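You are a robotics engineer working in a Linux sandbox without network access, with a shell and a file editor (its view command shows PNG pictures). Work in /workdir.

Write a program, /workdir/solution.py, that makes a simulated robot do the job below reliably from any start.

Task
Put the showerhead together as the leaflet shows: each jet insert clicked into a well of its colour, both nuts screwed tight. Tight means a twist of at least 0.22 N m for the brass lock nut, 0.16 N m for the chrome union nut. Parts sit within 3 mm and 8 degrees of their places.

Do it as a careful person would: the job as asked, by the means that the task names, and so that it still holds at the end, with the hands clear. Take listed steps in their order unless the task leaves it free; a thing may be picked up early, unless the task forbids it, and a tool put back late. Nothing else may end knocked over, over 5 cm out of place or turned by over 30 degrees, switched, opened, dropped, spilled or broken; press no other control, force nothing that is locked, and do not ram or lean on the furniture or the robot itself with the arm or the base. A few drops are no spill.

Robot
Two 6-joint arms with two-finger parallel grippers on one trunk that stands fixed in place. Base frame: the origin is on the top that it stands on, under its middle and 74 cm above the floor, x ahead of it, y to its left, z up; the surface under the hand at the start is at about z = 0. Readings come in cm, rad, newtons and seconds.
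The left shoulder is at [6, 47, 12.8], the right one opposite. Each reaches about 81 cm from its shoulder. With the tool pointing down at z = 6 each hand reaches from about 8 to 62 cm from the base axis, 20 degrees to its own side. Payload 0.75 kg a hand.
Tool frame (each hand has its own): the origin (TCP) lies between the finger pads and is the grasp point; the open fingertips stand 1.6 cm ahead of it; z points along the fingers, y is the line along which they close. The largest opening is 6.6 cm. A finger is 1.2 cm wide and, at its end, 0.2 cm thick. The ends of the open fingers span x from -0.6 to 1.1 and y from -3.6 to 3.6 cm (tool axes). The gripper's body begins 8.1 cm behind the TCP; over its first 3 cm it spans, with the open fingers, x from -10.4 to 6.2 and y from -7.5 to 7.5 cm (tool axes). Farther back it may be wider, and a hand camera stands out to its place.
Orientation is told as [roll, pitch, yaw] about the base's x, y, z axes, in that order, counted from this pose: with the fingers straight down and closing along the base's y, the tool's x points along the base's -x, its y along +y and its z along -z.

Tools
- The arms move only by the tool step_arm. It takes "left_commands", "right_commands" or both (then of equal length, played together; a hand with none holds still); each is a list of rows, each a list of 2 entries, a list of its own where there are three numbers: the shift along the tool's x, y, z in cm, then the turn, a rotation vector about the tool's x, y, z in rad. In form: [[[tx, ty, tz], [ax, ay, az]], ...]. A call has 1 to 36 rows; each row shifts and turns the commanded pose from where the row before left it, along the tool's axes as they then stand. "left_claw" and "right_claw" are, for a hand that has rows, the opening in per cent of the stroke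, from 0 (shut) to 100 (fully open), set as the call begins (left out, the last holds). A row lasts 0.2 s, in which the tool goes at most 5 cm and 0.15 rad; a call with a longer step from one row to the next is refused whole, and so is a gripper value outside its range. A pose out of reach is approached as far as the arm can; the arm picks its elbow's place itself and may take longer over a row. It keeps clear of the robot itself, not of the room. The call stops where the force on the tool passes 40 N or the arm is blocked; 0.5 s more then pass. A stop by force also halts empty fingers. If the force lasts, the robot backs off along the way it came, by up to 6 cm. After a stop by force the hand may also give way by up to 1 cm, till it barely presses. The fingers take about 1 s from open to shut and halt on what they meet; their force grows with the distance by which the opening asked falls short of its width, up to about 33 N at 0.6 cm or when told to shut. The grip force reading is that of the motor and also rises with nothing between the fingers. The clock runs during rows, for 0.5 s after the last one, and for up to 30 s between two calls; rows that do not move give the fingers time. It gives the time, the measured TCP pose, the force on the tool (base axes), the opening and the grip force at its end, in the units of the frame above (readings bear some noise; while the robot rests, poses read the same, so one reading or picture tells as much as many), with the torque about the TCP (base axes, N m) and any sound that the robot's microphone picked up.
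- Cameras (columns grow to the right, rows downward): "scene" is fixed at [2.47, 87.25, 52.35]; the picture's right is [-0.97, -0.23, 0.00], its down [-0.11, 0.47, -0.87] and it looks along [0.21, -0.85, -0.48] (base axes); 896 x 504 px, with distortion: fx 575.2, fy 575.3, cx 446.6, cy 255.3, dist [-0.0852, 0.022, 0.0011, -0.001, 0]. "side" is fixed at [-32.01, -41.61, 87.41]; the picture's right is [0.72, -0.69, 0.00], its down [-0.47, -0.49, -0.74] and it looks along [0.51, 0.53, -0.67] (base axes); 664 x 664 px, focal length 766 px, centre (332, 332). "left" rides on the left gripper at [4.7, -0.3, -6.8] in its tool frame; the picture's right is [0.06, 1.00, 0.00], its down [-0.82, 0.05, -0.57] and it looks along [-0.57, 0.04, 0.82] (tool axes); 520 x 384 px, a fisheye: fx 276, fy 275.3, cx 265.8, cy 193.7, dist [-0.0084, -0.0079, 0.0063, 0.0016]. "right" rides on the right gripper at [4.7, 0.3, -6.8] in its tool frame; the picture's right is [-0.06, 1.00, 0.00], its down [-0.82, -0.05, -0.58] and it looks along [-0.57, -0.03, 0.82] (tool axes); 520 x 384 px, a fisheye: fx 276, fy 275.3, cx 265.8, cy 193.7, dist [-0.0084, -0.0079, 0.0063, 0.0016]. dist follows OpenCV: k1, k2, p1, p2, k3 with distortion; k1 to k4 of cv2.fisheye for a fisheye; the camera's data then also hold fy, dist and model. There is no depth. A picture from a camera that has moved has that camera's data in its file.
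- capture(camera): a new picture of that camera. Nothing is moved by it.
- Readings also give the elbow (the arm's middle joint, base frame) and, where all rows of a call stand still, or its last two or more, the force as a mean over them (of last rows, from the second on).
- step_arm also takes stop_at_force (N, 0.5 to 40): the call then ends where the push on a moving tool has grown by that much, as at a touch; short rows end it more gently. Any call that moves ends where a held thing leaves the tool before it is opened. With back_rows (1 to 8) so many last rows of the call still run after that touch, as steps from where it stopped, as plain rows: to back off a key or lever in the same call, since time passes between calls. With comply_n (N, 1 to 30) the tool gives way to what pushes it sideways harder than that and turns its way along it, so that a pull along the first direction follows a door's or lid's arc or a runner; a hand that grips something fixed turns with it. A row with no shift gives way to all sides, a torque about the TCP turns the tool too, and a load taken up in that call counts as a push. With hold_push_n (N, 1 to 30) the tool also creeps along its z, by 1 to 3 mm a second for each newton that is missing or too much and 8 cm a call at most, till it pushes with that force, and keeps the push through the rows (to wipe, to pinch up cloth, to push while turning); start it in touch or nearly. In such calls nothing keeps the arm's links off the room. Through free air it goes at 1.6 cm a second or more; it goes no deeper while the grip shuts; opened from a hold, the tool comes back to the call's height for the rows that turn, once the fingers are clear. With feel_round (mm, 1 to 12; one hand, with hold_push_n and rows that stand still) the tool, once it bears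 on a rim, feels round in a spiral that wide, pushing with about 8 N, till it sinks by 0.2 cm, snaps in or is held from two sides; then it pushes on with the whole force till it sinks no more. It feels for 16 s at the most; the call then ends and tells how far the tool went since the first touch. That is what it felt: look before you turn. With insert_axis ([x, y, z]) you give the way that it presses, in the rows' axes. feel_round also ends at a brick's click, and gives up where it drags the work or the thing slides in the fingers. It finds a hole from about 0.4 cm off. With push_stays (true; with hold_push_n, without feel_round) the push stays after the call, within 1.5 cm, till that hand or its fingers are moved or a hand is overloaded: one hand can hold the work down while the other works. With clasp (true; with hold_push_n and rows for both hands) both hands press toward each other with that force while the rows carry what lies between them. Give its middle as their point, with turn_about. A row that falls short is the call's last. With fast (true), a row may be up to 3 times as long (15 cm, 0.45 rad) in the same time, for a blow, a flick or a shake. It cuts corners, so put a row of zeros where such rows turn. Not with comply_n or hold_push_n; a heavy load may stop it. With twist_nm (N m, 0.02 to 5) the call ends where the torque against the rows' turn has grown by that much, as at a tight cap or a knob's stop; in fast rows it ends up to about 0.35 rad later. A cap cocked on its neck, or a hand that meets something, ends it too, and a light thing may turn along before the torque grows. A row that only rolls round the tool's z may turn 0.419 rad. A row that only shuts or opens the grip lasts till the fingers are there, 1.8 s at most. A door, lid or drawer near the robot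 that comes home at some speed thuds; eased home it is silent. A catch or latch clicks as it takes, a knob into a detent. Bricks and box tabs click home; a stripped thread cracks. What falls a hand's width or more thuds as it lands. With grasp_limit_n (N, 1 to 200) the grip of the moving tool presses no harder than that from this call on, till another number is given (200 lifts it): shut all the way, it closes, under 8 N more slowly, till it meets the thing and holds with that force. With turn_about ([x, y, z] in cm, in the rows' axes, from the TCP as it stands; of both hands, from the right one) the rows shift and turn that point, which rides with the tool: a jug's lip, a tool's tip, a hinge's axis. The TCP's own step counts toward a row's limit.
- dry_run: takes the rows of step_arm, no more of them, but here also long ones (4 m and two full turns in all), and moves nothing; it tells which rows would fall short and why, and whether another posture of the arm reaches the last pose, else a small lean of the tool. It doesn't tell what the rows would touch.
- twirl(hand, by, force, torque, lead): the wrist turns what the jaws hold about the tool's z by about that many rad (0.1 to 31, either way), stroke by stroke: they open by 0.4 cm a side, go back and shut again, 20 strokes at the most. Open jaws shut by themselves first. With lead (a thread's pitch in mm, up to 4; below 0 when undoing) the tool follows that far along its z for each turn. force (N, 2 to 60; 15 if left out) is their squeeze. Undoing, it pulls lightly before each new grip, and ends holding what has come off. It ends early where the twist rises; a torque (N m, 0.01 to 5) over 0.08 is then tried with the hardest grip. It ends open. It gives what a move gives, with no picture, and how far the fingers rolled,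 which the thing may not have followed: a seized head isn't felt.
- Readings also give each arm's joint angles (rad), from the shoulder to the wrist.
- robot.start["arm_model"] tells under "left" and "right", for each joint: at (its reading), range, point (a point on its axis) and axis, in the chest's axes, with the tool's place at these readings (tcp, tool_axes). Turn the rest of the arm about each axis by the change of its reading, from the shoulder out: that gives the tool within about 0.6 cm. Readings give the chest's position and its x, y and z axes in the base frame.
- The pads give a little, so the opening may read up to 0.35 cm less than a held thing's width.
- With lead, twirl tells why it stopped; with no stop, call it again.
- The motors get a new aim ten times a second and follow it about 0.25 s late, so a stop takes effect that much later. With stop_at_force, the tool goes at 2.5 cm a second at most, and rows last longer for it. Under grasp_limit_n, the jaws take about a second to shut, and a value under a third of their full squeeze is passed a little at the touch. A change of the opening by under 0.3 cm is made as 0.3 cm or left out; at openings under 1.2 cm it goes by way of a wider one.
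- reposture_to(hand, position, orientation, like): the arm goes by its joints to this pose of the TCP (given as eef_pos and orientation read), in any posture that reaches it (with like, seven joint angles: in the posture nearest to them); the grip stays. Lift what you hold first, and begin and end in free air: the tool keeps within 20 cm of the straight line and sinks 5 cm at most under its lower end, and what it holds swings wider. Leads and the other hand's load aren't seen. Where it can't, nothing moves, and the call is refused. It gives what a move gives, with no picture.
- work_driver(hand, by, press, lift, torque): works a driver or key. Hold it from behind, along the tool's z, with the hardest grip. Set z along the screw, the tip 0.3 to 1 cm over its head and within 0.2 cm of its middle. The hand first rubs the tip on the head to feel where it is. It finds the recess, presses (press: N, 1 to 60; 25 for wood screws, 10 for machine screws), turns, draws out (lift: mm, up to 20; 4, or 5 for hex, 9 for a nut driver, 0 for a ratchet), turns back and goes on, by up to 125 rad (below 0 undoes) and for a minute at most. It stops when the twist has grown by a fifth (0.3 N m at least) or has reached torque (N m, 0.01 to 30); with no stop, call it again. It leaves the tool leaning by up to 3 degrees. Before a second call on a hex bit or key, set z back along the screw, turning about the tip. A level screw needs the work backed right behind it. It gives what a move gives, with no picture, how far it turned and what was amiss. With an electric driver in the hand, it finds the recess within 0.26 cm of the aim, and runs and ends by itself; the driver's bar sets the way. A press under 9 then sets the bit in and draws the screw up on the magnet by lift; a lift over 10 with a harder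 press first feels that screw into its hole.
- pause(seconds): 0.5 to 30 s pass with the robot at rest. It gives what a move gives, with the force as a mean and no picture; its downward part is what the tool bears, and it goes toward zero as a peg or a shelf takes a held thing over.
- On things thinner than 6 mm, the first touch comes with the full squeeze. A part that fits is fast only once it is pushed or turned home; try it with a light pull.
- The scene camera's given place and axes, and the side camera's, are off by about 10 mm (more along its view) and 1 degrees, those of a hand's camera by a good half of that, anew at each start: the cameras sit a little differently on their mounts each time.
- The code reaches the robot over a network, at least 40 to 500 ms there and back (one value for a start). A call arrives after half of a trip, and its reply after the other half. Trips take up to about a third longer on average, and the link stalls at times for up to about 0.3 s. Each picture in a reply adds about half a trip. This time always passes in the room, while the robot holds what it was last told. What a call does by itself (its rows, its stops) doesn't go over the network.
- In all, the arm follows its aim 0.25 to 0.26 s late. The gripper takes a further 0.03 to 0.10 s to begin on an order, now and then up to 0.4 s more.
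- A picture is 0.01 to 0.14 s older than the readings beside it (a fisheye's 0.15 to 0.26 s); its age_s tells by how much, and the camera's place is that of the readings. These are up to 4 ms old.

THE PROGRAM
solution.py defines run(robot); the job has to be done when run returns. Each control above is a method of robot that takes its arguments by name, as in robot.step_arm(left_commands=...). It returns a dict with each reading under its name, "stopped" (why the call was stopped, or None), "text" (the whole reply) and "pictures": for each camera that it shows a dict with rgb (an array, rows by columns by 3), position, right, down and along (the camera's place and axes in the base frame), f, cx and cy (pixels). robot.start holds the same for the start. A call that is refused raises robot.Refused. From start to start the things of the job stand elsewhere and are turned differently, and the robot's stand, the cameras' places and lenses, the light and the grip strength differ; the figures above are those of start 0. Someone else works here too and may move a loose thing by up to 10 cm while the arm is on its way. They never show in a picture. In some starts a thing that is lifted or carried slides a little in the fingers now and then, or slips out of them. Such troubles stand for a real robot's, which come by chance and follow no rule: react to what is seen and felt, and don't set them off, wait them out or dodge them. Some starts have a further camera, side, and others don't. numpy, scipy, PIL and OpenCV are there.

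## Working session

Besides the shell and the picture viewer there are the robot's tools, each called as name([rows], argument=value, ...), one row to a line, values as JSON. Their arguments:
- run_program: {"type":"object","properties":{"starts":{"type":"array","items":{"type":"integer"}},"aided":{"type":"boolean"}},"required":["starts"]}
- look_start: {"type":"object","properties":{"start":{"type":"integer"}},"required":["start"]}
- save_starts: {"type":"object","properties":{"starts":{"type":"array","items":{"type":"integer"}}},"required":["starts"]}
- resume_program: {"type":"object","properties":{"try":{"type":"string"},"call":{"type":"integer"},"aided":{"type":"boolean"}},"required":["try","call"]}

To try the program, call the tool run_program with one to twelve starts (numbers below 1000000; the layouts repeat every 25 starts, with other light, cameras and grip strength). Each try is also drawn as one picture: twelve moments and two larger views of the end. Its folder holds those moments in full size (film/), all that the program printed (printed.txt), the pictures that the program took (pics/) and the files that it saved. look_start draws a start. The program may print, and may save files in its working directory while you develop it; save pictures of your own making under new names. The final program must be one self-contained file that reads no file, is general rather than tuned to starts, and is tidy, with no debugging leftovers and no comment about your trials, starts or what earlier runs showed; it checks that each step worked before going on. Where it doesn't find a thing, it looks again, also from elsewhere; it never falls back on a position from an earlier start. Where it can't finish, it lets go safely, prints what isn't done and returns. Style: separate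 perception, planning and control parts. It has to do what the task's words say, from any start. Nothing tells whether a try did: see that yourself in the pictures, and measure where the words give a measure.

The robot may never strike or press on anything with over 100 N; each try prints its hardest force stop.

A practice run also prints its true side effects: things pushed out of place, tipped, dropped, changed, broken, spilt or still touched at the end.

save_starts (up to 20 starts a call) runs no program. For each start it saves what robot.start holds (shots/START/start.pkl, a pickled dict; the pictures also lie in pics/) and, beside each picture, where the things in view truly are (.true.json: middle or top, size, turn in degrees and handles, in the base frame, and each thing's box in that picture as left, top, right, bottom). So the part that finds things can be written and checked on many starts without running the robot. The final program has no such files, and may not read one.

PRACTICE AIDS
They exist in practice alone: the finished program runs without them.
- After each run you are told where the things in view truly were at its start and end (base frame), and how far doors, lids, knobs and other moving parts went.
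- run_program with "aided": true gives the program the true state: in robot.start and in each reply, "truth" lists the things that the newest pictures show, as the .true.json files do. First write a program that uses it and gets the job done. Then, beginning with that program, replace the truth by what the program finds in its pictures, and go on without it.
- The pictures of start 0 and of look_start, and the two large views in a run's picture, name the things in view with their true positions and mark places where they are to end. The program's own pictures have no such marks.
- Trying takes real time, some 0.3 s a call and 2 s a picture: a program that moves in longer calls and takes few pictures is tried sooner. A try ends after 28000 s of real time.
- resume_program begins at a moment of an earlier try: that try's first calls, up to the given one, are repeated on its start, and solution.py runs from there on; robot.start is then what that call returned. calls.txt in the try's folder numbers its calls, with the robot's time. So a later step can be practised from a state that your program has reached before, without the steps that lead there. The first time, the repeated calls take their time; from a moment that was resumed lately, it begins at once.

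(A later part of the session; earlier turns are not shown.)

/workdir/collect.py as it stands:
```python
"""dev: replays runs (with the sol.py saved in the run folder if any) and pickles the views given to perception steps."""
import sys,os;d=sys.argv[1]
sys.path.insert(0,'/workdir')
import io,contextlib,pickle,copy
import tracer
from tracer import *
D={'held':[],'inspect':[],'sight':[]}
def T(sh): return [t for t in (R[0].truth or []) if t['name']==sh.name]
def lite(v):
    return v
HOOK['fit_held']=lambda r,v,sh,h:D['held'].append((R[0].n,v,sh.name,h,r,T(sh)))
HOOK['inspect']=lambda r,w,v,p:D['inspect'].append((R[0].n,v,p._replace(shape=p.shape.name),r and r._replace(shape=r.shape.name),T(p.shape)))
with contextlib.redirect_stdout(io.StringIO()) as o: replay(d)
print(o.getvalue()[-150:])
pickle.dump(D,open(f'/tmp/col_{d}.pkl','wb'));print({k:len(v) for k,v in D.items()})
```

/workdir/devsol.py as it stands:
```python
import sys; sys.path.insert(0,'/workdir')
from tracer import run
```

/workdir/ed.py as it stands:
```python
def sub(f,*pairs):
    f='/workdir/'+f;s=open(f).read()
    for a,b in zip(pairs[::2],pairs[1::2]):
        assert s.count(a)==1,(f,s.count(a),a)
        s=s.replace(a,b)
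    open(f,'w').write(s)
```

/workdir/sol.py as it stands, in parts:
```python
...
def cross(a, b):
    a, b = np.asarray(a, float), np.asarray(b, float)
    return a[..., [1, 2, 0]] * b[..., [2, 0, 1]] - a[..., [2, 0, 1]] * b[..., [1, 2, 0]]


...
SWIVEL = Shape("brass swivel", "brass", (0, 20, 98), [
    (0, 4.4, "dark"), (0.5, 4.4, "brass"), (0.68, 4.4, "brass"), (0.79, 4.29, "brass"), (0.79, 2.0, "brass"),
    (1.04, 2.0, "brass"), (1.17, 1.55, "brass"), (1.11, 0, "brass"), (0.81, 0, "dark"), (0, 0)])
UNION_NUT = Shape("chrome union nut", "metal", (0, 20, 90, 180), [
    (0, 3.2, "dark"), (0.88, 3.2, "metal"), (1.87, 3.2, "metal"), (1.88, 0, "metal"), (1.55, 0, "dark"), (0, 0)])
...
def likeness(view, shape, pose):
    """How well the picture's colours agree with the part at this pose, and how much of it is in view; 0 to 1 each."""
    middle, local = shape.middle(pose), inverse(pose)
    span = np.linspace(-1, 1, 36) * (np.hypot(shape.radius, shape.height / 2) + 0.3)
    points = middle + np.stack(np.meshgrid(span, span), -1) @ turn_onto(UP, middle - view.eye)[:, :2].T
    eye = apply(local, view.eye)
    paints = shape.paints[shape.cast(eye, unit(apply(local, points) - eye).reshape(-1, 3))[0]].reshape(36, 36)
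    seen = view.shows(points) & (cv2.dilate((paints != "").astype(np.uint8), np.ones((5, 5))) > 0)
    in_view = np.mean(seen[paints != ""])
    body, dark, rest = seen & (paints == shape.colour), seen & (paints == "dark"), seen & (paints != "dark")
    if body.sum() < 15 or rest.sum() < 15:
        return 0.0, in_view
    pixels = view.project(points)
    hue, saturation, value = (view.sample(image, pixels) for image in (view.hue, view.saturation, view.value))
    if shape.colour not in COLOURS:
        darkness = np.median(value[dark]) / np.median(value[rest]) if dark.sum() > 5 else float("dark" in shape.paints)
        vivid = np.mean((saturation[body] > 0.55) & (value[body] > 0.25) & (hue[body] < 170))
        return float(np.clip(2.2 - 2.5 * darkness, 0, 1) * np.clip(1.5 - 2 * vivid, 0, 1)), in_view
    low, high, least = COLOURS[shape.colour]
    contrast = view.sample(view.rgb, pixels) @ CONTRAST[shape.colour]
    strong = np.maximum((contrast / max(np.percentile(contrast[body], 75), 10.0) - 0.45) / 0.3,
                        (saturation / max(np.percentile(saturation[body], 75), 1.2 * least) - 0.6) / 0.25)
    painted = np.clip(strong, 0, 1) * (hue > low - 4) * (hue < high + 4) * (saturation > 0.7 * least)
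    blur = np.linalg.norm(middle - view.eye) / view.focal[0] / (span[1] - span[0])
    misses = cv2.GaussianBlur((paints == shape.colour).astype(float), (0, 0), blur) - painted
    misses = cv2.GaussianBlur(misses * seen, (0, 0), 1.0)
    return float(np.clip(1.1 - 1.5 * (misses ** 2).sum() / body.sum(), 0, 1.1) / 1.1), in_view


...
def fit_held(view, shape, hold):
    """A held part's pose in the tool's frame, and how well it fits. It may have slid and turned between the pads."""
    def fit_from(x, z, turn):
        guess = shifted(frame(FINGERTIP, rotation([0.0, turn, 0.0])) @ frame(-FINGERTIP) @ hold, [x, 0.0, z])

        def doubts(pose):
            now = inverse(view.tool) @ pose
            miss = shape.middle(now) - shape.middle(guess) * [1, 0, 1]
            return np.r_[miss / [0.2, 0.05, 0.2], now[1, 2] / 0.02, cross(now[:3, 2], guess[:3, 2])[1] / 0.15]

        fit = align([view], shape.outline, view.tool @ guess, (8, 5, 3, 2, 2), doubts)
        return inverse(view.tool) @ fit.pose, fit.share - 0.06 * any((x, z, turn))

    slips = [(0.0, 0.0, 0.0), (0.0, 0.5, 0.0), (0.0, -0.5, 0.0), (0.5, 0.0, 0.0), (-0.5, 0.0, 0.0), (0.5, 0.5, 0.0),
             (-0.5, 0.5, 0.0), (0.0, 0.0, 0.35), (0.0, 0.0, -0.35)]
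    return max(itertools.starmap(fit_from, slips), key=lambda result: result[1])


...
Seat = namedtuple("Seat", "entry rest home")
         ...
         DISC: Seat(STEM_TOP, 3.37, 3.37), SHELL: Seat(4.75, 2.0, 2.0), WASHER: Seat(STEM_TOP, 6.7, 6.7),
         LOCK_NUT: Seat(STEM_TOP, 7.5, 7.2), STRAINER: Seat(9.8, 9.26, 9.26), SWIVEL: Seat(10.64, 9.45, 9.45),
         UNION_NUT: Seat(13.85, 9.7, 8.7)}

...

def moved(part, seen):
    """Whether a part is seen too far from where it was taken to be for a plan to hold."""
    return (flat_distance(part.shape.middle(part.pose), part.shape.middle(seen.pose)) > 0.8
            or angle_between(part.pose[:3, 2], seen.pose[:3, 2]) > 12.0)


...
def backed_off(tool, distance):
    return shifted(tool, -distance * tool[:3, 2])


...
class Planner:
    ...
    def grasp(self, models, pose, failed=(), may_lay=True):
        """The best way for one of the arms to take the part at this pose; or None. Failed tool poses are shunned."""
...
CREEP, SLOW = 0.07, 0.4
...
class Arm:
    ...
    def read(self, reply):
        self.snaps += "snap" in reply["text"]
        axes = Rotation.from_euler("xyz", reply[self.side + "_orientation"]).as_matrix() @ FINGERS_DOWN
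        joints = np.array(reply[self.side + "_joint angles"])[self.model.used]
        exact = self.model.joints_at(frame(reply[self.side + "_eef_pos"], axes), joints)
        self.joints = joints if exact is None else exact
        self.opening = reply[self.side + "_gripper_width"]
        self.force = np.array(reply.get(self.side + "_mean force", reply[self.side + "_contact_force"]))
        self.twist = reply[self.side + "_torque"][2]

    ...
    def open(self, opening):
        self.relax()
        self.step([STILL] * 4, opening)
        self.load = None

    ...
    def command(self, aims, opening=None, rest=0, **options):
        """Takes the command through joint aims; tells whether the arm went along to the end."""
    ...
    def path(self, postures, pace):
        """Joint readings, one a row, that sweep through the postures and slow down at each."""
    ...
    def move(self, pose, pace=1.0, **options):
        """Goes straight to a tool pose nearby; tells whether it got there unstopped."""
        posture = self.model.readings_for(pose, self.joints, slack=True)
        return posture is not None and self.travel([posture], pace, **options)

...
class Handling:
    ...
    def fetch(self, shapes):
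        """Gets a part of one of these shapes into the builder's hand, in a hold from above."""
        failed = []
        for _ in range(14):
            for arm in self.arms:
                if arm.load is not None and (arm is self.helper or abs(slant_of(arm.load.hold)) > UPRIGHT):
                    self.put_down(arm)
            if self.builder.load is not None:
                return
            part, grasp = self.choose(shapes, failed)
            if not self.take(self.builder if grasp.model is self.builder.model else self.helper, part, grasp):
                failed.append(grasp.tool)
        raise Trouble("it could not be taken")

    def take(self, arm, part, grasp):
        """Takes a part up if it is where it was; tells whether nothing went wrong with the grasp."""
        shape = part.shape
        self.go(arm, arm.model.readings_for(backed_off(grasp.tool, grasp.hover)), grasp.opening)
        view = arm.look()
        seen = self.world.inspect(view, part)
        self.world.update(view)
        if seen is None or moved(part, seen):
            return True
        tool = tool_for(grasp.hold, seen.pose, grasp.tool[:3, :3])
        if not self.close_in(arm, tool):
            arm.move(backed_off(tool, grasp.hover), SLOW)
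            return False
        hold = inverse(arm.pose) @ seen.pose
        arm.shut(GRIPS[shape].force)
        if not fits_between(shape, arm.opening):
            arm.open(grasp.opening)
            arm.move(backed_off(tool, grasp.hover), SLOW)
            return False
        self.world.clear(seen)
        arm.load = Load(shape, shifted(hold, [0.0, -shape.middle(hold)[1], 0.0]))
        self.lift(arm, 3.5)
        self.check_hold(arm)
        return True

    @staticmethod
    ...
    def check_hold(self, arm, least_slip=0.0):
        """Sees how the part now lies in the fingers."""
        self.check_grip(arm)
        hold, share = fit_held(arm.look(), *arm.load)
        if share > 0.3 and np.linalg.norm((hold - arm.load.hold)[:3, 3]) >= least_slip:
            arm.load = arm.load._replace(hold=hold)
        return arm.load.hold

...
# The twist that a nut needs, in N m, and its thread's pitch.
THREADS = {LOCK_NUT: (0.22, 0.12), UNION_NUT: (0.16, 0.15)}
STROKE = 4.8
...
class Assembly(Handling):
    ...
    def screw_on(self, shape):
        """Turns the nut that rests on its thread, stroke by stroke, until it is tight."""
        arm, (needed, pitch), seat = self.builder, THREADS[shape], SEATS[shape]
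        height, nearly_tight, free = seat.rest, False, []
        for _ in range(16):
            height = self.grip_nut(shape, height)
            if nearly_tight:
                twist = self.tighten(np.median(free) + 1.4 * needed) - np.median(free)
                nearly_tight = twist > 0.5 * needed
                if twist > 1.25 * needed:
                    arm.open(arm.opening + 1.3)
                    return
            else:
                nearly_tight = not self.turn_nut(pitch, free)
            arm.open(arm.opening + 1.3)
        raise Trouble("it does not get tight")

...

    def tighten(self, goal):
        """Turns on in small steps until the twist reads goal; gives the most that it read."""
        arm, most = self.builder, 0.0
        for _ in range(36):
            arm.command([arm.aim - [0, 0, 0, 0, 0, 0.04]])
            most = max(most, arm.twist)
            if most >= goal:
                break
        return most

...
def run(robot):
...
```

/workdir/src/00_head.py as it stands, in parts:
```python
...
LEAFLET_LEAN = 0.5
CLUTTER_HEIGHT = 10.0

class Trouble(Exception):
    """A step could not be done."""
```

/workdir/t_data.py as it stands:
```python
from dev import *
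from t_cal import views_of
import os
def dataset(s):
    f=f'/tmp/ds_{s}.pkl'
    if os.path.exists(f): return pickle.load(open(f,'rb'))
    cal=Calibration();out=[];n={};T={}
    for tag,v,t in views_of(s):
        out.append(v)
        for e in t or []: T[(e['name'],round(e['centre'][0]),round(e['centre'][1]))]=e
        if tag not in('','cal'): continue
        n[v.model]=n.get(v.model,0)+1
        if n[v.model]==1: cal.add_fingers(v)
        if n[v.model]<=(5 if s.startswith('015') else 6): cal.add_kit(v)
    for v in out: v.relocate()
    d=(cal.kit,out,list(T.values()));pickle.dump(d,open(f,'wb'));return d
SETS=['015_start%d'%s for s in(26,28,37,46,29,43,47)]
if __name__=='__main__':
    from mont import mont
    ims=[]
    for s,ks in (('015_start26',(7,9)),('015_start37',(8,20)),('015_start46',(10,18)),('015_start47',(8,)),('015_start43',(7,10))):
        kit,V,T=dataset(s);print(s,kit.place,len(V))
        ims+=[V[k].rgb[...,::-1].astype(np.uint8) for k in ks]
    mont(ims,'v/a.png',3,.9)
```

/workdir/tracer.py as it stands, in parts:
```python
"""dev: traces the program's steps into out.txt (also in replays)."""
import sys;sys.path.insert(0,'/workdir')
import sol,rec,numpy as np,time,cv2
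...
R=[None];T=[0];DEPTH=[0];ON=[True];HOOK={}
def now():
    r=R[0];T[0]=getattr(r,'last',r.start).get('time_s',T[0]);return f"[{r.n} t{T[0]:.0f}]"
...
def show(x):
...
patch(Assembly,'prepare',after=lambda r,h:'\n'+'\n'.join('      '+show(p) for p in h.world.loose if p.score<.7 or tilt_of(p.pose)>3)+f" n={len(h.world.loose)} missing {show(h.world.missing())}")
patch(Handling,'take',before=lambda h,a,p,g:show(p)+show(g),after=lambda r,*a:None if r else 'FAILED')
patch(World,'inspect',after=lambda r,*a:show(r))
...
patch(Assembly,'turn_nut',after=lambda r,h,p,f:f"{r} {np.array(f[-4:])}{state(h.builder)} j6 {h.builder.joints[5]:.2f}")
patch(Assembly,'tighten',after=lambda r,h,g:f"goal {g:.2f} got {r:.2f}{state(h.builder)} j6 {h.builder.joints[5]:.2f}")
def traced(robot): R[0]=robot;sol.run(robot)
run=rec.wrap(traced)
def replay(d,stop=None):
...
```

```bash
cd /workdir; python3 - <<'EOF'
from ed import sub
sub('src/45_parts.py','''miss / [0.2, 0.05, 0.2], now[1, 2] / 0.02, cross(now[:3, 2], guess[:3, 2])[1] / 0.15]''',
'''miss / [0.2, 0.05, 0.2 if z or turn else 0.1], now[1, 2] / 0.02,
                         cross(now[:3, 2], guess[:3, 2])[1] / (0.15 if turn else 0.025)]''',
'''(-0.5, 0.5, 0.0), (0.0, 0.0, 0.35), (0.0, 0.0, -0.35)]''','''(-0.5, 0.5, 0.0), *((0.0, 0.0, turn) for turn in (-0.45, -0.15, 0.15, 0.45))]''',
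'fit.share - 0.06 * any((x, z, turn))','fit.share - 0.1 * any((x, z, turn))',
'darkness = np.median(value[dark]) / np.median(value[rest])','darkness = np.percentile(value[dark], 30) / np.median(value[rest])')
sub('src/47_stack.py','Seat(9.8, 9.26, 9.26), SWIVEL: Seat(10.64, 9.45, 9.45)','Seat(9.8, 9.3, 9.3), SWIVEL: Seat(10.7, 9.55, 9.55)',
'Seat(13.85, 9.7, 8.7)','Seat(13.95, 9.35, 8.9)')
sub('src/00_head.py','CLUTTER_HEIGHT = 10.0','CLUTTER_HEIGHT = 7.5')
sub('src/60_arm.py','reply[self.side + "_torque"][2]','-axes[:, 2] @ reply[self.side + "_torque"]')
sub('src/75_assembly.py','''        arm, most = self.builder, 0.0
        for _ in range(36):
            arm.command([arm.aim - [0, 0, 0, 0, 0, 0.04]])
            most = max(most, arm.twist)
            if most >= goal:
                break
        return most''','''        arm, most = self.builder, 0.0
        for step in range(36):
            arm.command([arm.aim - [0, 0, 0, 0, 0, 0.04]])
            most = max(most, arm.twist - free)
            if most >= goal or (step > 12 and most < 0.4 * goal):
                break
        return most''',
'''    def tighten(self, goal):
        """Turns on in small steps until the twist reads goal; gives the most that it read."""''','''    def tighten(self, goal, free):
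        """Turns on in small steps until the twist beyond that of a free run reaches goal; gives the most that it did."""''',
'twist = self.tighten(np.median(free) + 1.4 * needed) - np.median(free)','twist = self.tighten(1.55 * needed, np.median(free))',
'nearly_tight = twist > 0.5 * needed','nearly_tight = twist > 0.65 * needed',
'LOCK_NUT: (0.22, 0.12), UNION_NUT: (0.16, 0.15)','LOCK_NUT: (0.22, 0.14), UNION_NUT: (0.16, 0.16)')
sub('src/70_handling.py','''            if not self.take(self.builder if grasp.model is self.builder.model else self.helper, part, grasp):
                failed.append(grasp.tool)
''','''            try:
                self.take(self.builder if grasp.model is self.builder.model else self.helper, part, grasp)
            except Trouble as trouble:
                print(f"{part.shape.name}: {trouble}")
                failed.append(grasp.tool)
''','''        """Takes a part up if it is where it was; tells whether nothing went wrong with the grasp."""''','''        """Takes a part up, unless a near look shows that it is not where it was."""''',
'''moved(part, seen):
            return True''','''moved(part, seen):
            return''',
'''            arm.move(backed_off(tool, grasp.hover), SLOW)
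            return False
        hold =''','''            arm.move(backed_off(tool, grasp.hover), SLOW)
            raise Trouble("the fingers do not get round it")
        hold =''',
'''            arm.move(backed_off(tool, grasp.hover), SLOW)
            return False
        self.world.clear''','''            arm.move(backed_off(tool, grasp.hover), SLOW)
            raise Trouble("the fingers missed it")
        self.world.clear''',
'''        self.check_hold(arm)
        return True
''','''        self.check_hold(arm)
''')
sub('tracer.py',"before=lambda h,a,p,g:show(p)+show(g),after=lambda r,*a:None if r else 'FAILED')","before=lambda h,a,p,g:show(p)+show(g))",
"after=lambda r,h,g:f\"goal","after=lambda r,h,g,f:f\"free {f:.2f} goal",
"def traced(robot): R[0]=robot;sol.run(robot)","def traced(robot):\n    open('sol.py','w').write(open(sol.__file__).read());open('tracer.py','w').write(open(__file__).read());R[0]=robot;sol.run(robot)",
"import sys;sys.path.insert(0,'/workdir')","import sys;sys.path.append('/workdir')")
sub('collect.py',"sys.path.insert(0,'/workdir')","sys.path.insert(0,'/workdir/runs/'+d)")
EOF
sed -i "s#import sys; sys.path.insert(0,'/workdir')#import sys; sys.path.insert(0,'/workdir'); sys.dont_write_bytecode=True#" devsol.py; cp devsol.py solution.py; python3 build.py; python3 -c "import tracer"; timeout 400 python3 t_det.py 0 2>&1 | tail -8 | cut -c1-200
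```

```text
2054 lines
```

```bash
cd /workdir; cat t_det.py | head -30; timeout 500 python3 t_det.py 4 2>&1 | tail -8 | cut -c1-220
```

```text
from t_data import *
import time
def judge(w,T,s=''):
    o=[];used=set()
    for t in T:
        if t['name'] not in [a.name for a in PARTS_LIST]: continue
        c=[p for p in w.loose if p.shape.name==t['name'] and np.linalg.norm(p.shape.middle(p.pose)-t['centre'])<1.5]
        n=t['name'].split()[-1][:3]
        if not c: o.append(f"NONE-{n}({t['centre'][0]:.0f},{t['centre'][1]:.0f})");continue
        p=c[0];used.add(id(p));e=p.shape.middle(p.pose)-t['centre'];dt=tilt_of(p.pose)-t['tilt']
        o.append(f"{n}{p.score:.2f}"+(f"/t{t['tilt']:.0f}{dt:+.0f}" if t['tilt']>3 or abs(dt)>3 else '')+(f"/e{np.linalg.norm(e):.1f}" if np.linalg.norm(e)>.65 else '')+(f"/h{np.degrees(bearing(p.pose[:3,2])):.0f}" if t['tilt']>60 else ''))
    o+=[f"FALSE-{p.shape.name}{p.score:.2f}({p.pose[0,3]:.0f},{p.pose[1,3]:.0f})" for p in w.loose if id(p) not in used]
    return ' '.join(o)
if __name__=='__main__':
  for s in SETS[:int(sys.argv[1])]+sys.argv[2:]:
    kit,V,T=dataset(s);t0=time.time();w=World([(6,47,13),(6,-47,13)]);w.kit=kit
    for v in V: w.update(v)
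    print(s[4:],round((time.time()-t0)/len(V),2),judge(w,T))
start26 0.82 dis0.95 she0.72 was0.78/e0.9 str0.92 swi0.90/t98+0/h86 ins0.87 ins0.94 ins0.88/t30+60 ins0.92 ins0.92/e0.8 ins0.98 nut0.83 nut0.83
start28 0.67 dis0.89 she0.80 was0.82 str0.92/e0.8 swi0.91 ins0.89 ins0.94 ins0.92/t90+0/h-177 ins0.92/t90+3/h-176 ins0.81/t31-1/e0.8 ins0.94 nut0.77 nut0.89/t0+8
start37 0.58 dis0.89/t9-1 she0.83 was0.86/e1.2 str0.90/t29-6 swi0.89/t98-3/h177 ins0.96 ins0.95 ins0.92 ins0.95 ins0.94 ins0.90 nut0.79/t19-2 nut0.97
start46 0.61 dis0.99 she0.91 was0.83 str0.90 swi0.90 ins0.92 ins0.95 ins0.93/t90-0/h-180 ins0.92/t33-1 ins0.88 ins0.91 nut0.83 nut0.91
```

run_program(starts=[0,1,3,4,8,11,12,13], aided=true)

```text
start 0: the program ran to its end; ended at 1512 s after 732 calls; force stops 0; side effects: none; picture: runs/018_start0/film.png
truly, at the start (base frame, cm): spreader disc middle [34.0, 32.5, 1.8], turned -90.0 degrees; back shell middle [34.2, -11.5, 3.3], turned -90.0 degrees; rubber washer middle [36.5, 22.5, 2.1], turned -90.0 degrees; red strainer middle [16.5, 28.4, 1.6], turned 33.0 degrees; brass swivel middle [16.9, 23.8, 3.1], turned 108.0 degrees; orange jet insert middle [7.9, 1.3, 1.0], turned 72.0 degrees; green jet insert middle [17.1, 16.2, 1.9], turned -18.0 degrees; orange jet insert middle [16.2, -8.7, 1.9], turned -176.0 degrees; green jet insert middle [21.9, -19.2, 1.9], turned -28.0 degrees; orange jet insert middle [19.0, -14.8, 1.9], turned -90.0 degrees; green jet insert middle [15.8, 10.8, 1.9], turned -116.0 degrees; brass lock nut middle [19.5, 35.9, 2.2], turned -145.0 degrees; chrome union nut middle [30.5, 44.8, 1.6], turned 92.0 degrees; orange t-shirt middle [30.6, 61.8, 3.2], its own corners (two of the hem, then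 the upper outer ends) [[31.0, 53.9, 0.1], [30.2, 61.1, 0.1], [40.4, 66.7, 0.1], [22.9, 56.3, 0.1]], the middle of its top edge [32.9, 70.2, 0.5], 20% lying open
truly, at the end (base frame, cm): spreader disc middle [29.2, 9.7, 4.2], turned -121.0 degrees; back shell middle [29.3, 9.7, 4.4], turned -54.0 degrees; rubber washer middle [29.2, 9.7, 8.0], turned -106.0 degrees; red strainer middle [16.5, 28.4, 1.6], turned 33.0 degrees; brass swivel middle [16.9, 23.8, 3.1], turned 108.0 degrees; orange jet insert middle [31.2, 6.0, 2.4], turned 39.0 degrees; green jet insert middle [27.1, 13.5, 2.4], turned -9.0 degrees; orange jet insert middle [31.4, 13.4, 2.4], turned 142.0 degrees; green jet insert middle [26.9, 6.1, 2.4], turned -60.0 degrees; orange jet insert middle [24.9, 9.9, 2.4], turned -9.0 degrees; green jet insert middle [33.5, 9.7, 2.4], turned -39.0 degrees; brass lock nut middle [19.5, 35.9, 2.2], turned -145.0 degrees; chrome union nut middle [30.5, 44.8, 1.6], turned 92.0 degrees; orange t-shirt middle [30.6, 61.8, 3.2], its own corners (two of the hem, then the upper outer ends) [[31.0, 53.9, 0.1], [30.2, 61.1, 0.1], [40.4, 66.7, 0.1], [22.9, 56.3, 0.1]], the middle of its top edge [32.9, 70.2, 0.5], 20% lying open; face plate middle [28.1, 9.8, 4.6], turned -91.0 degrees; blue work board middle [28.0, 10.0, 1.1], turned -90.0 degrees

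start 1: the program ran to its end; ended at 1750 s after 727 calls; force stops 0; side effects: none; picture: runs/018_start1/film.png
truly, at the start (base frame, cm): spreader disc middle [38.6, 39.5, 1.8], turned -59.0 degrees; back shell middle [39.2, -11.5, 3.3], turned -90.0 degrees; rubber washer middle [41.5, 22.5, 2.1], turned -90.0 degrees; red strainer middle [7.7, 23.9, 0.7], turned -35.0 degrees; brass swivel middle [28.8, 46.7, 1.1], turned 8.0 degrees; orange jet insert middle [14.1, 2.9, 1.0], turned 118.0 degrees; green jet insert middle [28.0, -2.5, 1.9], turned -90.0 degrees; orange jet insert middle [18.4, -1.9, 1.4], turned -167.0 degrees; green jet insert middle [21.6, -19.2, 1.9], turned -70.0 degrees; orange jet insert middle [20.8, 14.4, 1.9], turned -24.0 degrees; green jet insert middle [20.7, 9.6, 1.9], turned 164.0 degrees; brass lock nut middle [26.3, 35.9, 2.2], turned 174.0 degrees; chrome union nut middle [23.4, 23.5, 2.5], turned -178.0 degrees; orange t-shirt middle [35.6, 61.8, 3.2], its own corners (two of the hem, then the upper outer ends) [[36.0, 53.9, 0.1], [35.2, 61.1, 0.1], [45.4, 66.7, 0.1], [27.9, 56.3, 0.1]], the middle of its top edge [37.9, 70.2, 0.5], 20% lying open; face plate middle [33.1, 10.0, 4.6], turned -90.0 degrees; blue work board middle [33.0, 10.0, 1.1], turned -90.0 degrees
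truly, at the end (base frame, cm): spreader disc middle [34.0, 10.2, 4.2], turned -99.0 degrees; back shell middle [34.0, 10.1, 4.4], turned -55.0 degrees; rubber washer middle [34.0, 10.2, 8.0], turned -104.0 degrees; red strainer middle [7.7, 23.9, 0.7], turned -35.0 degrees; brass swivel middle [28.8, 46.7, 1.1], turned 8.0 degrees; orange jet insert middle [36.2, 13.8, 2.4], turned 76.0 degrees; green jet insert middle [31.9, 13.8, 2.4], turned -83.0 degrees; orange jet insert middle [36.2, 6.4, 2.4], turned 145.0 degrees; green jet insert middle [31.9, 6.4, 2.4], turned -105.0 degrees; orange jet insert middle [29.8, 10.1, 2.4], turned 42.0 degrees; green jet insert middle [38.3, 10.1, 2.4], turned -127.0 degrees; brass lock nut middle [26.3, 35.9, 2.2], turned 174.0 degrees; chrome union nut middle [23.4, 23.5, 2.5], turned -178.0 degrees; orange t-shirt middle [35.6, 61.8, 3.2], its own corners (two of the hem, then the upper outer ends) [[36.0, 53.9, 0.1], [35.2, 61.1, 0.1], [45.4, 66.7, 0.1], [27.9, 56.3, 0.1]], the middle of its top edge [37.9, 70.2, 0.5], 20% lying open; face plate middle [33.0, 10.1, 4.6], turned -89.0 degrees; blue work board middle [33.0, 10.0, 1.1], turned -90.0 degrees

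start 3: the program ran to its end; ended at 1251 s after 527 calls; force stops 0; side effects: none; picture: runs/018_start3/film.png
truly, at the start (base frame, cm): spreader disc middle [37.1, 32.8, 1.8], turned 4.0 degrees; back shell middle [41.4, -10.5, 3.3], turned -91.0 degrees; rubber washer middle [41.5, 22.5, 2.1], turned -90.0 degrees; red strainer middle [20.3, 39.3, 1.6], turned -47.0 degrees; brass swivel middle [16.2, 25.7, 2.2], turned 143.0 degrees; orange jet insert middle [13.0, -4.1, 1.0], turned 107.0 degrees; green jet insert middle [28.1, -6.4, 1.9], turned -67.0 degrees; orange jet insert middle [16.8, 5.6, 1.2], turned -87.0 degrees; green jet insert middle [16.8, -18.8, 1.2], turned -87.0 degrees; orange jet insert middle [30.7, -22.1, 1.4], turned 173.0 degrees; green jet insert middle [27.7, -17.1, 1.9], turned 76.0 degrees; brass lock nut middle [24.7, 26.1, 2.2], turned 13.0 degrees; chrome union nut middle [26.5, 33.0, 2.5], turned -116.0 degrees; face plate middle [33.1, 10.0, 4.6], turned -90.0 degrees; blue work board middle [33.0, 10.0, 1.1], turned -90.0 degrees; orange t-shirt middle [35.6, 61.8, 3.2], its own corners (two of the hem, then the upper outer ends) [[36.0, 53.9, 0.1], [35.2, 61.1, 0.1], [45.4, 66.7, 0.1], [27.9, 56.3, 0.1]], the middle of its top edge [37.9, 70.2, 0.5], 20% lying open
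truly, at the end (base frame, cm): spreader disc middle [34.2, 9.8, 4.2], turned -25.0 degrees; back shell middle [41.4, -10.5, 3.3], turned -91.0 degrees; rubber washer middle [41.5, 22.5, 2.1], turned -90.0 degrees; red strainer middle [20.3, 39.3, 1.6], turned -47.0 degrees; brass swivel middle [16.2, 25.7, 2.2], turned 143.0 degrees; orange jet insert middle [36.4, 13.5, 2.4], turned 69.0 degrees; green jet insert middle [38.5, 9.8, 2.4], turned -105.0 degrees; orange jet insert middle [36.3, 6.1, 2.4], turned -140.0 degrees; green jet insert middle [32.0, 6.1, 2.4], turned 3.0 degrees; orange jet insert middle [29.9, 9.9, 2.4], turned -119.0 degrees; green jet insert middle [32.1, 13.6, 2.4], turned 103.0 degrees; brass lock nut middle [24.7, 26.1, 2.2], turned 13.0 degrees; chrome union nut middle [26.5, 33.0, 2.5], turned -116.0 degrees; orange t-shirt middle [35.6, 61.8, 3.2], its own corners (two of the hem, then the upper outer ends) [[36.0, 53.9, 0.1], [35.2, 61.1, 0.1], [45.4, 66.7, 0.1], [27.9, 56.3, 0.1]], the middle of its top edge [37.9, 70.2, 0.5], 20% lying open; face plate middle [33.1, 9.8, 4.6], turned -91.0 degrees; blue work board middle [33.0, 10.0, 1.1], turned -90.0 degrees

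start 4: the program ran to its end; ended at 753 s after 369 calls; force stops 0; side effects: none; picture: runs/018_start4/film.png
truly, at the start (base frame, cm): spreader disc middle [39.4, 38.2, 1.8], turned -112.0 degrees; back shell middle [39.2, -11.5, 3.3], turned -90.0 degrees; rubber washer middle [41.5, 22.5, 2.1], turned -90.0 degrees; red strainer middle [26.4, 29.5, 1.6], turned -112.0 degrees; brass swivel middle [13.3, 35.8, 1.1], turned -82.0 degrees; orange jet insert middle [8.0, 4.8, 1.0], turned -172.0 degrees; green jet insert middle [30.9, -22.2, 1.3], turned -115.0 degrees; orange jet insert middle [18.3, -9.2, 1.3], turned 147.0 degrees; green jet insert middle [28.4, -12.0, 1.9], turned 89.0 degrees; orange jet insert middle [27.0, -4.3, 1.9], turned -114.0 degrees; green jet insert middle [25.3, -15.8, 1.9], turned -90.0 degrees; brass lock nut middle [20.0, 29.7, 2.2], turned -130.0 degrees; chrome union nut middle [12.7, 26.3, 1.6], turned -106.0 degrees; orange t-shirt middle [35.6, 61.8, 3.2], its own corners (two of the hem, then the upper outer ends) [[36.0, 53.9, 0.1], [35.2, 61.1, 0.1], [45.4, 66.7, 0.1], [27.9, 56.3, 0.1]], the middle of its top edge [37.9, 70.2, 0.5], 20% lying open; face plate middle [33.1, 10.0, 4.6], turned -90.0 degrees; blue work board middle [33.0, 10.0, 1.1], turned -90.0 degrees
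truly, at the end (base frame, cm): spreader disc middle [34.0, 9.9, 4.2], turned -151.0 degrees; back shell middle [39.2, -11.5, 3.3], turned -90.0 degrees; rubber washer middle [41.5, 22.5, 2.1], turned -90.0 degrees; red strainer middle [26.4, 29.5, 1.6], turned -112.0 degrees; brass swivel middle [13.3, 35.8, 1.1], turned -82.0 degrees; orange jet insert middle [36.2, 6.2, 2.4], turned 130.0 degrees; green jet insert middle [31.9, 6.2, 2.4], turned -180.0 degrees; orange jet insert middle [29.7, 10.0, 2.4], turned 164.0 degrees; green jet insert middle [38.3, 9.9, 2.4], turned -156.0 degrees; orange jet insert middle [36.2, 13.6, 2.4], turned -166.0 degrees; green jet insert middle [31.9, 13.7, 2.4], turned -65.0 degrees; brass lock nut middle [20.0, 29.7, 2.2], turned -130.0 degrees; chrome union nut middle [12.7, 26.3, 1.6], turned -106.0 degrees; orange t-shirt middle [35.6, 61.8, 3.2], its own corners (two of the hem, then the upper outer ends) [[36.0, 53.9, 0.1], [35.2, 61.1, 0.1], [45.4, 66.7, 0.1], [27.9, 56.3, 0.1]], the middle of its top edge [37.9, 70.2, 0.5], 20% lying open; face plate middle [32.9, 9.9, 4.6], turned -90.0 degrees; blue work board middle [33.0, 10.0, 1.1], turned -90.0 degrees

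start 8: the program ran to its end; ended at 1410 s after 717 calls; force stops 0; side effects: none; picture: runs/018_start8/film.png
truly, at the start (base frame, cm): spreader disc middle [39.0, 32.5, 1.8], turned -90.0 degrees; back shell middle [39.2, -11.5, 3.3], turned -90.0 degrees; rubber washer middle [41.5, 22.5, 2.1], turned -90.0 degrees; red strainer middle [15.9, 28.3, 0.7], turned -150.0 degrees; brass swivel middle [21.0, 39.6, 3.1], turned 174.0 degrees; orange jet insert middle [14.2, -9.1, 1.0], turned -92.0 degrees; green jet insert middle [21.9, 10.0, 1.9], turned -13.0 degrees; orange jet insert middle [14.4, -2.8, 1.0], turned 92.0 degrees; green jet insert middle [28.9, -16.6, 1.9], turned 108.0 degrees; orange jet insert middle [27.9, -22.2, 1.4], turned 30.0 degrees; green jet insert middle [19.7, -19.5, 1.9], turned -112.0 degrees; brass lock nut middle [25.8, 29.5, 2.2], turned 25.0 degrees; chrome union nut middle [29.9, 35.1, 2.5], turned 180.0 degrees; orange t-shirt middle [35.6, 61.8, 3.2], its own corners (two of the hem, then the upper outer ends) [[36.0, 53.9, 0.1], [35.2, 61.1, 0.1], [45.4, 66.7, 0.1], [27.9, 56.3, 0.1]], the middle of its top edge [37.9, 70.2, 0.5], 20% lying open; face plate middle [33.1, 10.0, 4.6], turned -90.0 degrees; blue work board middle [33.0, 10.0, 1.1], turned -90.0 degrees
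truly, at the end (base frame, cm): spreader disc middle [33.9, 10.2, 4.2], turned -120.0 degrees; back shell middle [33.9, 10.1, 4.4], turned -59.0 degrees; rubber washer middle [33.9, 10.1, 6.9], turned -107.0 degrees; red strainer middle [33.9, 10.1, 10.0], turned -147.0 degrees; brass swivel middle [34.0, 10.2, 11.8], turned 136.0 degrees; orange jet insert middle [29.6, 10.1, 2.4], turned -12.0 degrees; green jet insert middle [38.2, 10.1, 2.4], turned 21.0 degrees; orange jet insert middle [36.1, 13.8, 2.4], turned 50.0 degrees; green jet insert middle [31.8, 13.8, 2.4], turned 135.0 degrees; orange jet insert middle [36.0, 6.3, 2.4], turned 2.0 degrees; green jet insert middle [31.7, 6.4, 2.4], turned -156.0 degrees; brass lock nut middle [33.9, 10.1, 8.5], turned 48.0 degrees; chrome union nut middle [33.9, 10.1, 10.5], turned 139.0 degrees; orange t-shirt middle [35.6, 61.8, 3.2], its own corners (two of the hem, then the upper outer ends) [[36.0, 53.9, 0.1], [35.2, 61.1, 0.1], [45.4, 66.7, 0.1], [27.9, 56.3, 0.1]], the middle of its top edge [37.9, 70.2, 0.5], 20% lying open; face plate middle [32.8, 10.1, 4.6], turned -91.0 degrees; blue work board middle [33.0, 10.1, 1.1], turned -90.0 degrees

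start 11: the program ran to its end; ended at 1163 s after 563 calls; force stops 0; side effects: sh strainer is still touched; picture: runs/018_start11/film.png
truly, at the start (base frame, cm): spreader disc middle [43.4, 39.4, 1.8], turned 95.0 degrees; back shell middle [39.2, -11.5, 3.3], turned -90.0 degrees; rubber washer middle [41.5, 22.5, 2.1], turned -90.0 degrees; red strainer middle [23.7, 41.6, 1.2], turned -35.0 degrees; brass swivel middle [28.4, 35.8, 3.1], turned -139.0 degrees; orange jet insert middle [12.6, 5.9, 1.0], turned -23.0 degrees; green jet insert middle [31.8, -1.0, 1.9], turned -100.0 degrees; orange jet insert middle [14.5, -4.5, 1.0], turned 109.0 degrees; green jet insert middle [24.2, -14.3, 1.9], turned -83.0 degrees; orange jet insert middle [23.8, -20.1, 1.9], turned -80.0 degrees; green jet insert middle [29.2, -11.3, 1.9], turned 170.0 degrees; brass lock nut middle [9.7, 24.0, 1.3], turned -177.0 degrees; chrome union nut middle [25.4, 21.5, 2.5], turned 75.0 degrees; orange t-shirt middle [35.6, 61.8, 3.2], its own corners (two of the hem, then the upper outer ends) [[36.0, 53.9, 0.1], [35.2, 61.1, 0.1], [45.4, 66.7, 0.1], [27.9, 56.3, 0.1]], the middle of its top edge [37.9, 70.2, 0.5], 20% lying open; face plate middle [33.1, 10.0, 4.6], turned -90.0 degrees; blue work board middle [33.0, 10.0, 1.1], turned -90.0 degrees
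truly, at the end (base frame, cm): spreader disc middle [34.1, 10.0, 4.2], turned 50.0 degrees; back shell middle [34.0, 10.0, 4.4], turned -99.0 degrees; rubber washer middle [34.0, 10.0, 6.9], turned -109.0 degrees; red strainer middle [29.8, 47.0, 20.0], turned -16.0 degrees; brass swivel middle [28.4, 35.9, 3.1], turned -139.0 degrees; orange jet insert middle [36.3, 13.7, 2.4], turned -64.0 degrees; green jet insert middle [38.4, 9.9, 2.4], turned -24.0 degrees; orange jet insert middle [29.8, 10.1, 2.4], turned -170.0 degrees; green jet insert middle [32.0, 13.7, 2.4], turned -64.0 degrees; orange jet insert middle [36.1, 6.2, 2.4], turned -56.0 degrees; green jet insert middle [31.8, 6.3, 2.4], turned 178.0 degrees; brass lock nut middle [34.1, 10.0, 8.5], turned -154.0 degrees; chrome union nut middle [25.4, 21.6, 2.5], turned 75.0 degrees; orange t-shirt middle [35.6, 61.8, 3.2], its own corners (two of the hem, then the upper outer ends) [[36.0, 53.9, 0.1], [35.2, 61.1, 0.1], [45.4, 66.7, 0.1], [27.9, 56.3, 0.1]], the middle of its top edge [37.9, 70.2, 0.5], 20% lying open; face plate middle [33.0, 10.0, 4.6], turned -91.0 degrees; blue work board middle [33.0, 10.1, 1.1], turned -90.0 degrees

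start 12: the program ran to its end; ended at 1554 s after 746 calls; force stops 0; side effects: none; picture: runs/018_start12/film.png
truly, at the start (base frame, cm): spreader disc middle [40.4, 41.3, 1.8], turned 80.0 degrees; back shell middle [39.2, -11.5, 3.3], turned -90.0 degrees; rubber washer middle [41.5, 22.5, 2.1], turned -90.0 degrees; red strainer middle [18.5, 27.3, 1.1], turned -161.0 degrees; brass swivel middle [15.0, 37.5, 1.1], turned 62.0 degrees; orange jet insert middle [11.5, -3.7, 1.0], turned 0.0 degrees; green jet insert middle [29.5, -0.8, 1.9], turned 135.0 degrees; orange jet insert middle [10.6, 5.4, 1.0], turned 154.0 degrees; green jet insert middle [28.0, -17.0, 1.9], turned 6.0 degrees; orange jet insert middle [27.6, -8.1, 1.9], turned -91.0 degrees; green jet insert middle [20.3, -19.0, 1.9], turned -148.0 degrees; brass lock nut middle [26.9, 42.3, 1.8], turned 104.0 degrees; chrome union nut middle [23.0, 21.3, 2.5], turned -69.0 degrees; face plate middle [33.1, 10.0, 4.6], turned -90.0 degrees; blue work board middle [33.0, 10.0, 1.1], turned -90.0 degrees; orange t-shirt middle [35.6, 61.8, 3.2], its own corners (two of the hem, then the upper outer ends) [[36.0, 53.9, 0.1], [35.2, 61.1, 0.1], [45.4, 66.7, 0.1], [27.9, 56.3, 0.1]], the middle of its top edge [37.9, 70.2, 0.5], 20% lying open
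truly, at the end (base frame, cm): spreader disc middle [34.3, 9.7, 4.2], turned 44.0 degrees; back shell middle [34.3, 9.7, 4.4], turned -54.0 degrees; rubber washer middle [34.3, 9.7, 8.0], turned -109.0 degrees; red strainer middle [18.4, 27.3, 1.1], turned -163.0 degrees; brass swivel middle [15.0, 37.5, 1.1], turned 62.0 degrees; orange jet insert middle [30.0, 9.8, 2.4], turned 68.0 degrees; green jet insert middle [38.6, 9.7, 2.4], turned -161.0 degrees; orange jet insert middle [36.4, 13.5, 2.4], turned 147.0 degrees; green jet insert middle [32.1, 13.5, 2.4], turned 35.0 degrees; orange jet insert middle [36.4, 6.0, 2.4], turned -70.0 degrees; green jet insert middle [32.1, 6.1, 2.4], turned 170.0 degrees; brass lock nut middle [26.9, 42.3, 1.8], turned 105.0 degrees; chrome union nut middle [23.0, 21.3, 2.5], turned -69.0 degrees; orange t-shirt middle [35.6, 61.8, 3.2], its own corners (two of the hem, then the upper outer ends) [[36.0, 53.9, 0.1], [35.2, 61.1, 0.1], [45.4, 66.7, 0.1], [27.9, 56.3, 0.1]], the middle of its top edge [37.9, 70.2, 0.5], 20% lying open; face plate middle [33.2, 9.8, 4.6], turned -91.0 degrees; blue work board middle [33.0, 10.0, 1.1], turned -90.0 degrees

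start 13: the program ran to its end; ended at 2141 s after 846 calls; force stops 0; side effects: none; picture: runs/018_start13/film.png
truly, at the start (base frame, cm): spreader disc middle [39.0, 32.5, 1.8], turned -90.0 degrees; back shell middle [39.2, -11.5, 3.3], turned -90.0 degrees; rubber washer middle [41.5, 22.5, 2.1], turned -90.0 degrees; red strainer middle [25.1, 35.9, 1.6], turned -102.0 degrees; brass swivel middle [27.7, 40.9, 3.1], turned 100.0 degrees; orange jet insert middle [11.8, -9.6, 1.0], turned 16.0 degrees; green jet insert middle [21.5, -19.0, 1.9], turned 47.0 degrees; orange jet insert middle [18.4, -6.2, 1.4], turned 171.0 degrees; green jet insert middle [17.2, 10.6, 1.2], turned 92.0 degrees; orange jet insert middle [30.4, -23.9, 1.2], turned -178.0 degrees; green jet insert middle [22.0, 14.8, 1.9], turned -91.0 degrees; brass lock nut middle [19.6, 28.1, 2.2], turned 71.0 degrees; chrome union nut middle [17.8, 34.3, 2.1], turned 108.0 degrees; face plate middle [33.1, 10.0, 4.6], turned -90.0 degrees; blue work board middle [33.0, 10.0, 1.1], turned -90.0 degrees; orange t-shirt middle [35.6, 61.8, 3.2], its own corners (two of the hem, then the upper outer ends) [[36.0, 53.9, 0.1], [35.2, 61.1, 0.1], [45.4, 66.7, 0.1], [27.9, 56.3, 0.1]], the middle of its top edge [37.9, 70.2, 0.5], 20% lying open
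truly, at the end (base frame, cm): spreader disc middle [34.5, 9.9, 4.2], turned -119.0 degrees; back shell middle [34.4, 9.9, 4.4], turned -8.0 degrees; rubber washer middle [34.5, 9.9, 8.0], turned -106.0 degrees; red strainer middle [25.1, 35.9, 1.6], turned -102.0 degrees; brass swivel middle [27.7, 40.9, 3.1], turned 100.0 degrees; orange jet insert middle [36.6, 13.7, 2.4], turned -18.0 degrees; green jet insert middle [32.3, 13.7, 2.4], turned 66.0 degrees; orange jet insert middle [30.1, 9.9, 2.4], turned -173.0 degrees; green jet insert middle [32.3, 6.2, 2.4], turned 67.0 degrees; orange jet insert middle [36.6, 6.2, 2.4], turned 152.0 degrees; green jet insert middle [38.7, 10.0, 2.4], turned -27.0 degrees; brass lock nut middle [19.6, 28.1, 2.2], turned 71.0 degrees; chrome union nut middle [17.8, 34.3, 2.1], turned 108.0 degrees; orange t-shirt middle [35.6, 61.8, 3.2], its own corners (two of the hem, then the upper outer ends) [[36.0, 53.9, 0.1], [35.2, 61.1, 0.1], [45.4, 66.7, 0.1], [27.9, 56.3, 0.1]], the middle of its top edge [37.9, 70.2, 0.5], 20% lying open; face plate middle [33.3, 9.9, 4.6], turned -90.0 degrees; blue work board middle [33.0, 10.0, 1.1], turned -90.0 degrees
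```

```bash
cd /workdir
cat > lg.sh <<'EOF'
#!/bin/bash
# lg.sh run 'from-pattern' lines
awk -v pat="$2" '$0~pat{p=1} p' /workdir/runs/$1/out.txt | grep -v 'next_look' | sed 's/  */ /g; s/ snaps[0-9]*//' | cut -c1-${4:-170} | head -${3:-30}
EOF
chmod +x lg.sh; for s in 0 12; do ./lg.sh 018_start$s 'take <rubber' 16; done; for s in 8 11; do ./lg.sh 018_start$s 'mount rubber' 6; done; for s in 3 4; do ./lg.sh 018_start$s 'mount spreader' 14 | tail -8; done; tail -qn1 runs/018*/out.txt
```

```text
[408 t755] take <rubber washer [37.28 22.52 1.31] t2 h147 s0.68 d37 err[ 0.78 0.02 -0.79] T0><grasp c0.2 L slant-0 tilt2 yaw-38>
[410 t755] inspect -> <rubber washer [36.67 23.08 2.06] t0 h-39 s0.62 d11 err[ 0.17 0.58 -0.04] T0>
[410 t755] take <rubber washer [36.67 23.08 2.06] t0 h-39 s0.62 d11 err[ 0.17 0.58 -0.04] T0><grasp c0.0 L slant-0 tilt0 yaw-38>
[412 t755] inspect -> <rubber washer [36.71 23.06 2.06] t0 h-20 s0.62 d12 err[ 0.21 0.56 -0.04] T0>
[416 t783] settle -> [0.06 0.01 0.14]
[417 t786] shut -> tip[36.66 23.06 1.55] F[-0.29 0.52 2.75] o3.19
[420 t786] fit_held -> [ 0.2 -0. 1.41] sl-0.2 => [0.25 0.02 1.4 ] sl-1.3 share0.65 err[ 0.21 0.53 -0.04] T1
[420 t786] mount rubber washer P[29.66 10.25 6.81]
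[422 t786] fit_held -> [0.25 0.02 1.4 ] sl-1.3 => [0.2 0.01 1.48] sl-3.2 share0.55 err[ 0.55 0.44 -0.04] T1
[426 t800] settle -> [ 0.01 -0.06 0.18]
[430 t808] lower -> True foot[29.83 10.19 7.33] F[0.51 1.23 9.12] o3.17
[431 t810] push -> 10.0 foot[29.83 10.19 7.29] F[ 0.87 0.52 10.12] o3.15
[434 t816] lower -> False foot[29.83 10.11 6.87] F[ 0.78 -0.23 7.49] o3.15
[435 t816] fit_held -> [0.2 0.01 1.48] sl-3.2 => [0.17 0.01 1.22] sl20.9 share0.28 err[ 0.7 0.17 -0.57] T27
[443 t816] sight -> <fit [29.69 10.28 7.29] t8.0 share0.37> err[ 0.51 0.55 -0.44] T27
[447 t816] sight -> <fit [29.7 10.21 7.69] t12.7 share0.40> err[ 0.54 0.47 -0.05] T27
[387 t750] take <rubber washer [41.55 22.82 2.06] t0 h-37 s0.86 d31 err[ 0.05 0.32 -0.04] T0><grasp c0.0 L slant-0 tilt0 yaw-34>
[389 t750] inspect -> <rubber washer [41.65 22.72 1.98] t0 h-37 s0.70 d11 err[ 0.15 0.22 -0.12] T0>
[393 t778] shut -> tip[41.63 22.8 1.45] F[ 0.79 -0.43 2.06] o3.26
[396 t778] fit_held -> [ 0.2 -0. 1.49] sl-0.4 => [ 0.34 -0.01 1.45] sl-1.8 share0.64 err[ 0.19 0.23 -0.13] T0
[396 t778] mount rubber washer P[34.5 9.97 6.69]
[398 t778] fit_held -> [ 0.34 -0.01 1.45] sl-1.8 => [ 0.34 -0.01 1.46] sl-2.2 share0.64 err[ 0.26 0.19 -0.08] T2
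[401 t792] settle -> [0. 0.02 0.19]
[405 t800] lower -> True foot[34.61 9.85 7.09] F[ 0.57 -1.13 6.27] o3.24
[406 t802] push -> 10.0 foot[34.56 9.83 6.83] F[ 0.98 -1.58 8.52] o3.16
[408 t806] lower -> True foot[34.57 9.82 6.82] F[-0.82 0. 13.2 ] o3.14
[409 t806] fit_held -> [ 0.34 -0.01 1.46] sl-2.2 => [ 0.25 -0. 1.24] sl23.8 share0.30 err[ 0.44 -0.12 -0.7 ] T31
[417 t806] sight -> <fit [34.54 9.95 7.54] t1.9 share0.35> err[ 0.23 0.25 -0.2 ] T31
[421 t806] sight -> <fit [34.69 10.03 6.68] t7.4 share0.32> err[ 0.37 0.36 -1.06] T31
[421 t806] mount TROUBLE it is not seen at its place
rubber washer: it is not seen at its place
rubber washer: it is not to be found
[402 t790] mount rubber washer P[34.73 10.28 6.66]
[404 t790] fit_held -> [0.16 0.01 1.62] sl-0.2 => [0.15 0.01 1.63] sl0.3 share0.70 err[ 0.54 0.03 -0.14] T3
[412 t813] lower -> True foot[34.78 10.22 6.63] F[ 3.61 -4.62 7.99] o3.23
[413 t813] fit_held -> [0.15 0.01 1.63] sl0.3 => [ 0.26 -0. 1.42] sl-2.2 share0.45 err[0.45 0.11 0.05] T4
[421 t813] sight -> <fit [34.71 10.33 6.62] t1.8 share0.67> err[ 0.5 0.03 -0.11] T0
[421 t813] measure -> True [34.71 10.31 -0.02] yaw-0.4
[413 t820] mount rubber washer P[34.03 10.11 6.75]
[415 t820] fit_held -> [0.04 0.02 1.73] sl-2.3 => [0.02 0.02 1.76] sl-1.8 share0.57 err[-0.12 -0.12 -0.08] T3
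[418 t833] settle -> [ 0.05 -0.04 0.2 ]
[424 t845] lower -> False foot[34.07 10.05 6.64] F[ 1.46 -2.66 3.78] o3.25
[425 t845] fit_held -> [0.02 0.02 1.76] sl-1.8 => [0.08 0.01 1.62] sl-3.8 share0.44 err[-0.11 -0.13 0.07] T3
[433 t845] sight -> <fit [33.99 10.13 6.61] t1.8 share0.58> err[-0.12 -0.17 -0.12] T0
[526 t1230] measure -> True [34.47 9.69 0.12] yaw-0.1
back shell: it cannot be taken where it lies
back shell: it cannot be taken where it lies
back shell: it cannot be taken where it lies
back shell: it cannot be taken where it lies
back shell: it cannot be taken where it lies
Not mounted: back shell, rubber washer, brass lock nut, red strainer, brass swivel, chrome union nut
real 2161 cpu 82
[368 t732] measure -> True [33.56 9.65 0.06] yaw0.2
back shell: it cannot be taken where it lies
back shell: it cannot be taken where it lies
back shell: it cannot be taken where it lies
back shell: it cannot be taken where it lies
back shell: it cannot be taken where it lies
Not mounted: back shell, rubber washer, brass lock nut, red strainer, brass swivel, chrome union nut
real 1432 cpu 28
real 2663 cpu 113
real 2952 cpu 114
real 2504 cpu 57
real 2764 cpu 118
real 3457 cpu 147
real 2161 cpu 82
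real 1432 cpu 28
real 3087 cpu 40
```

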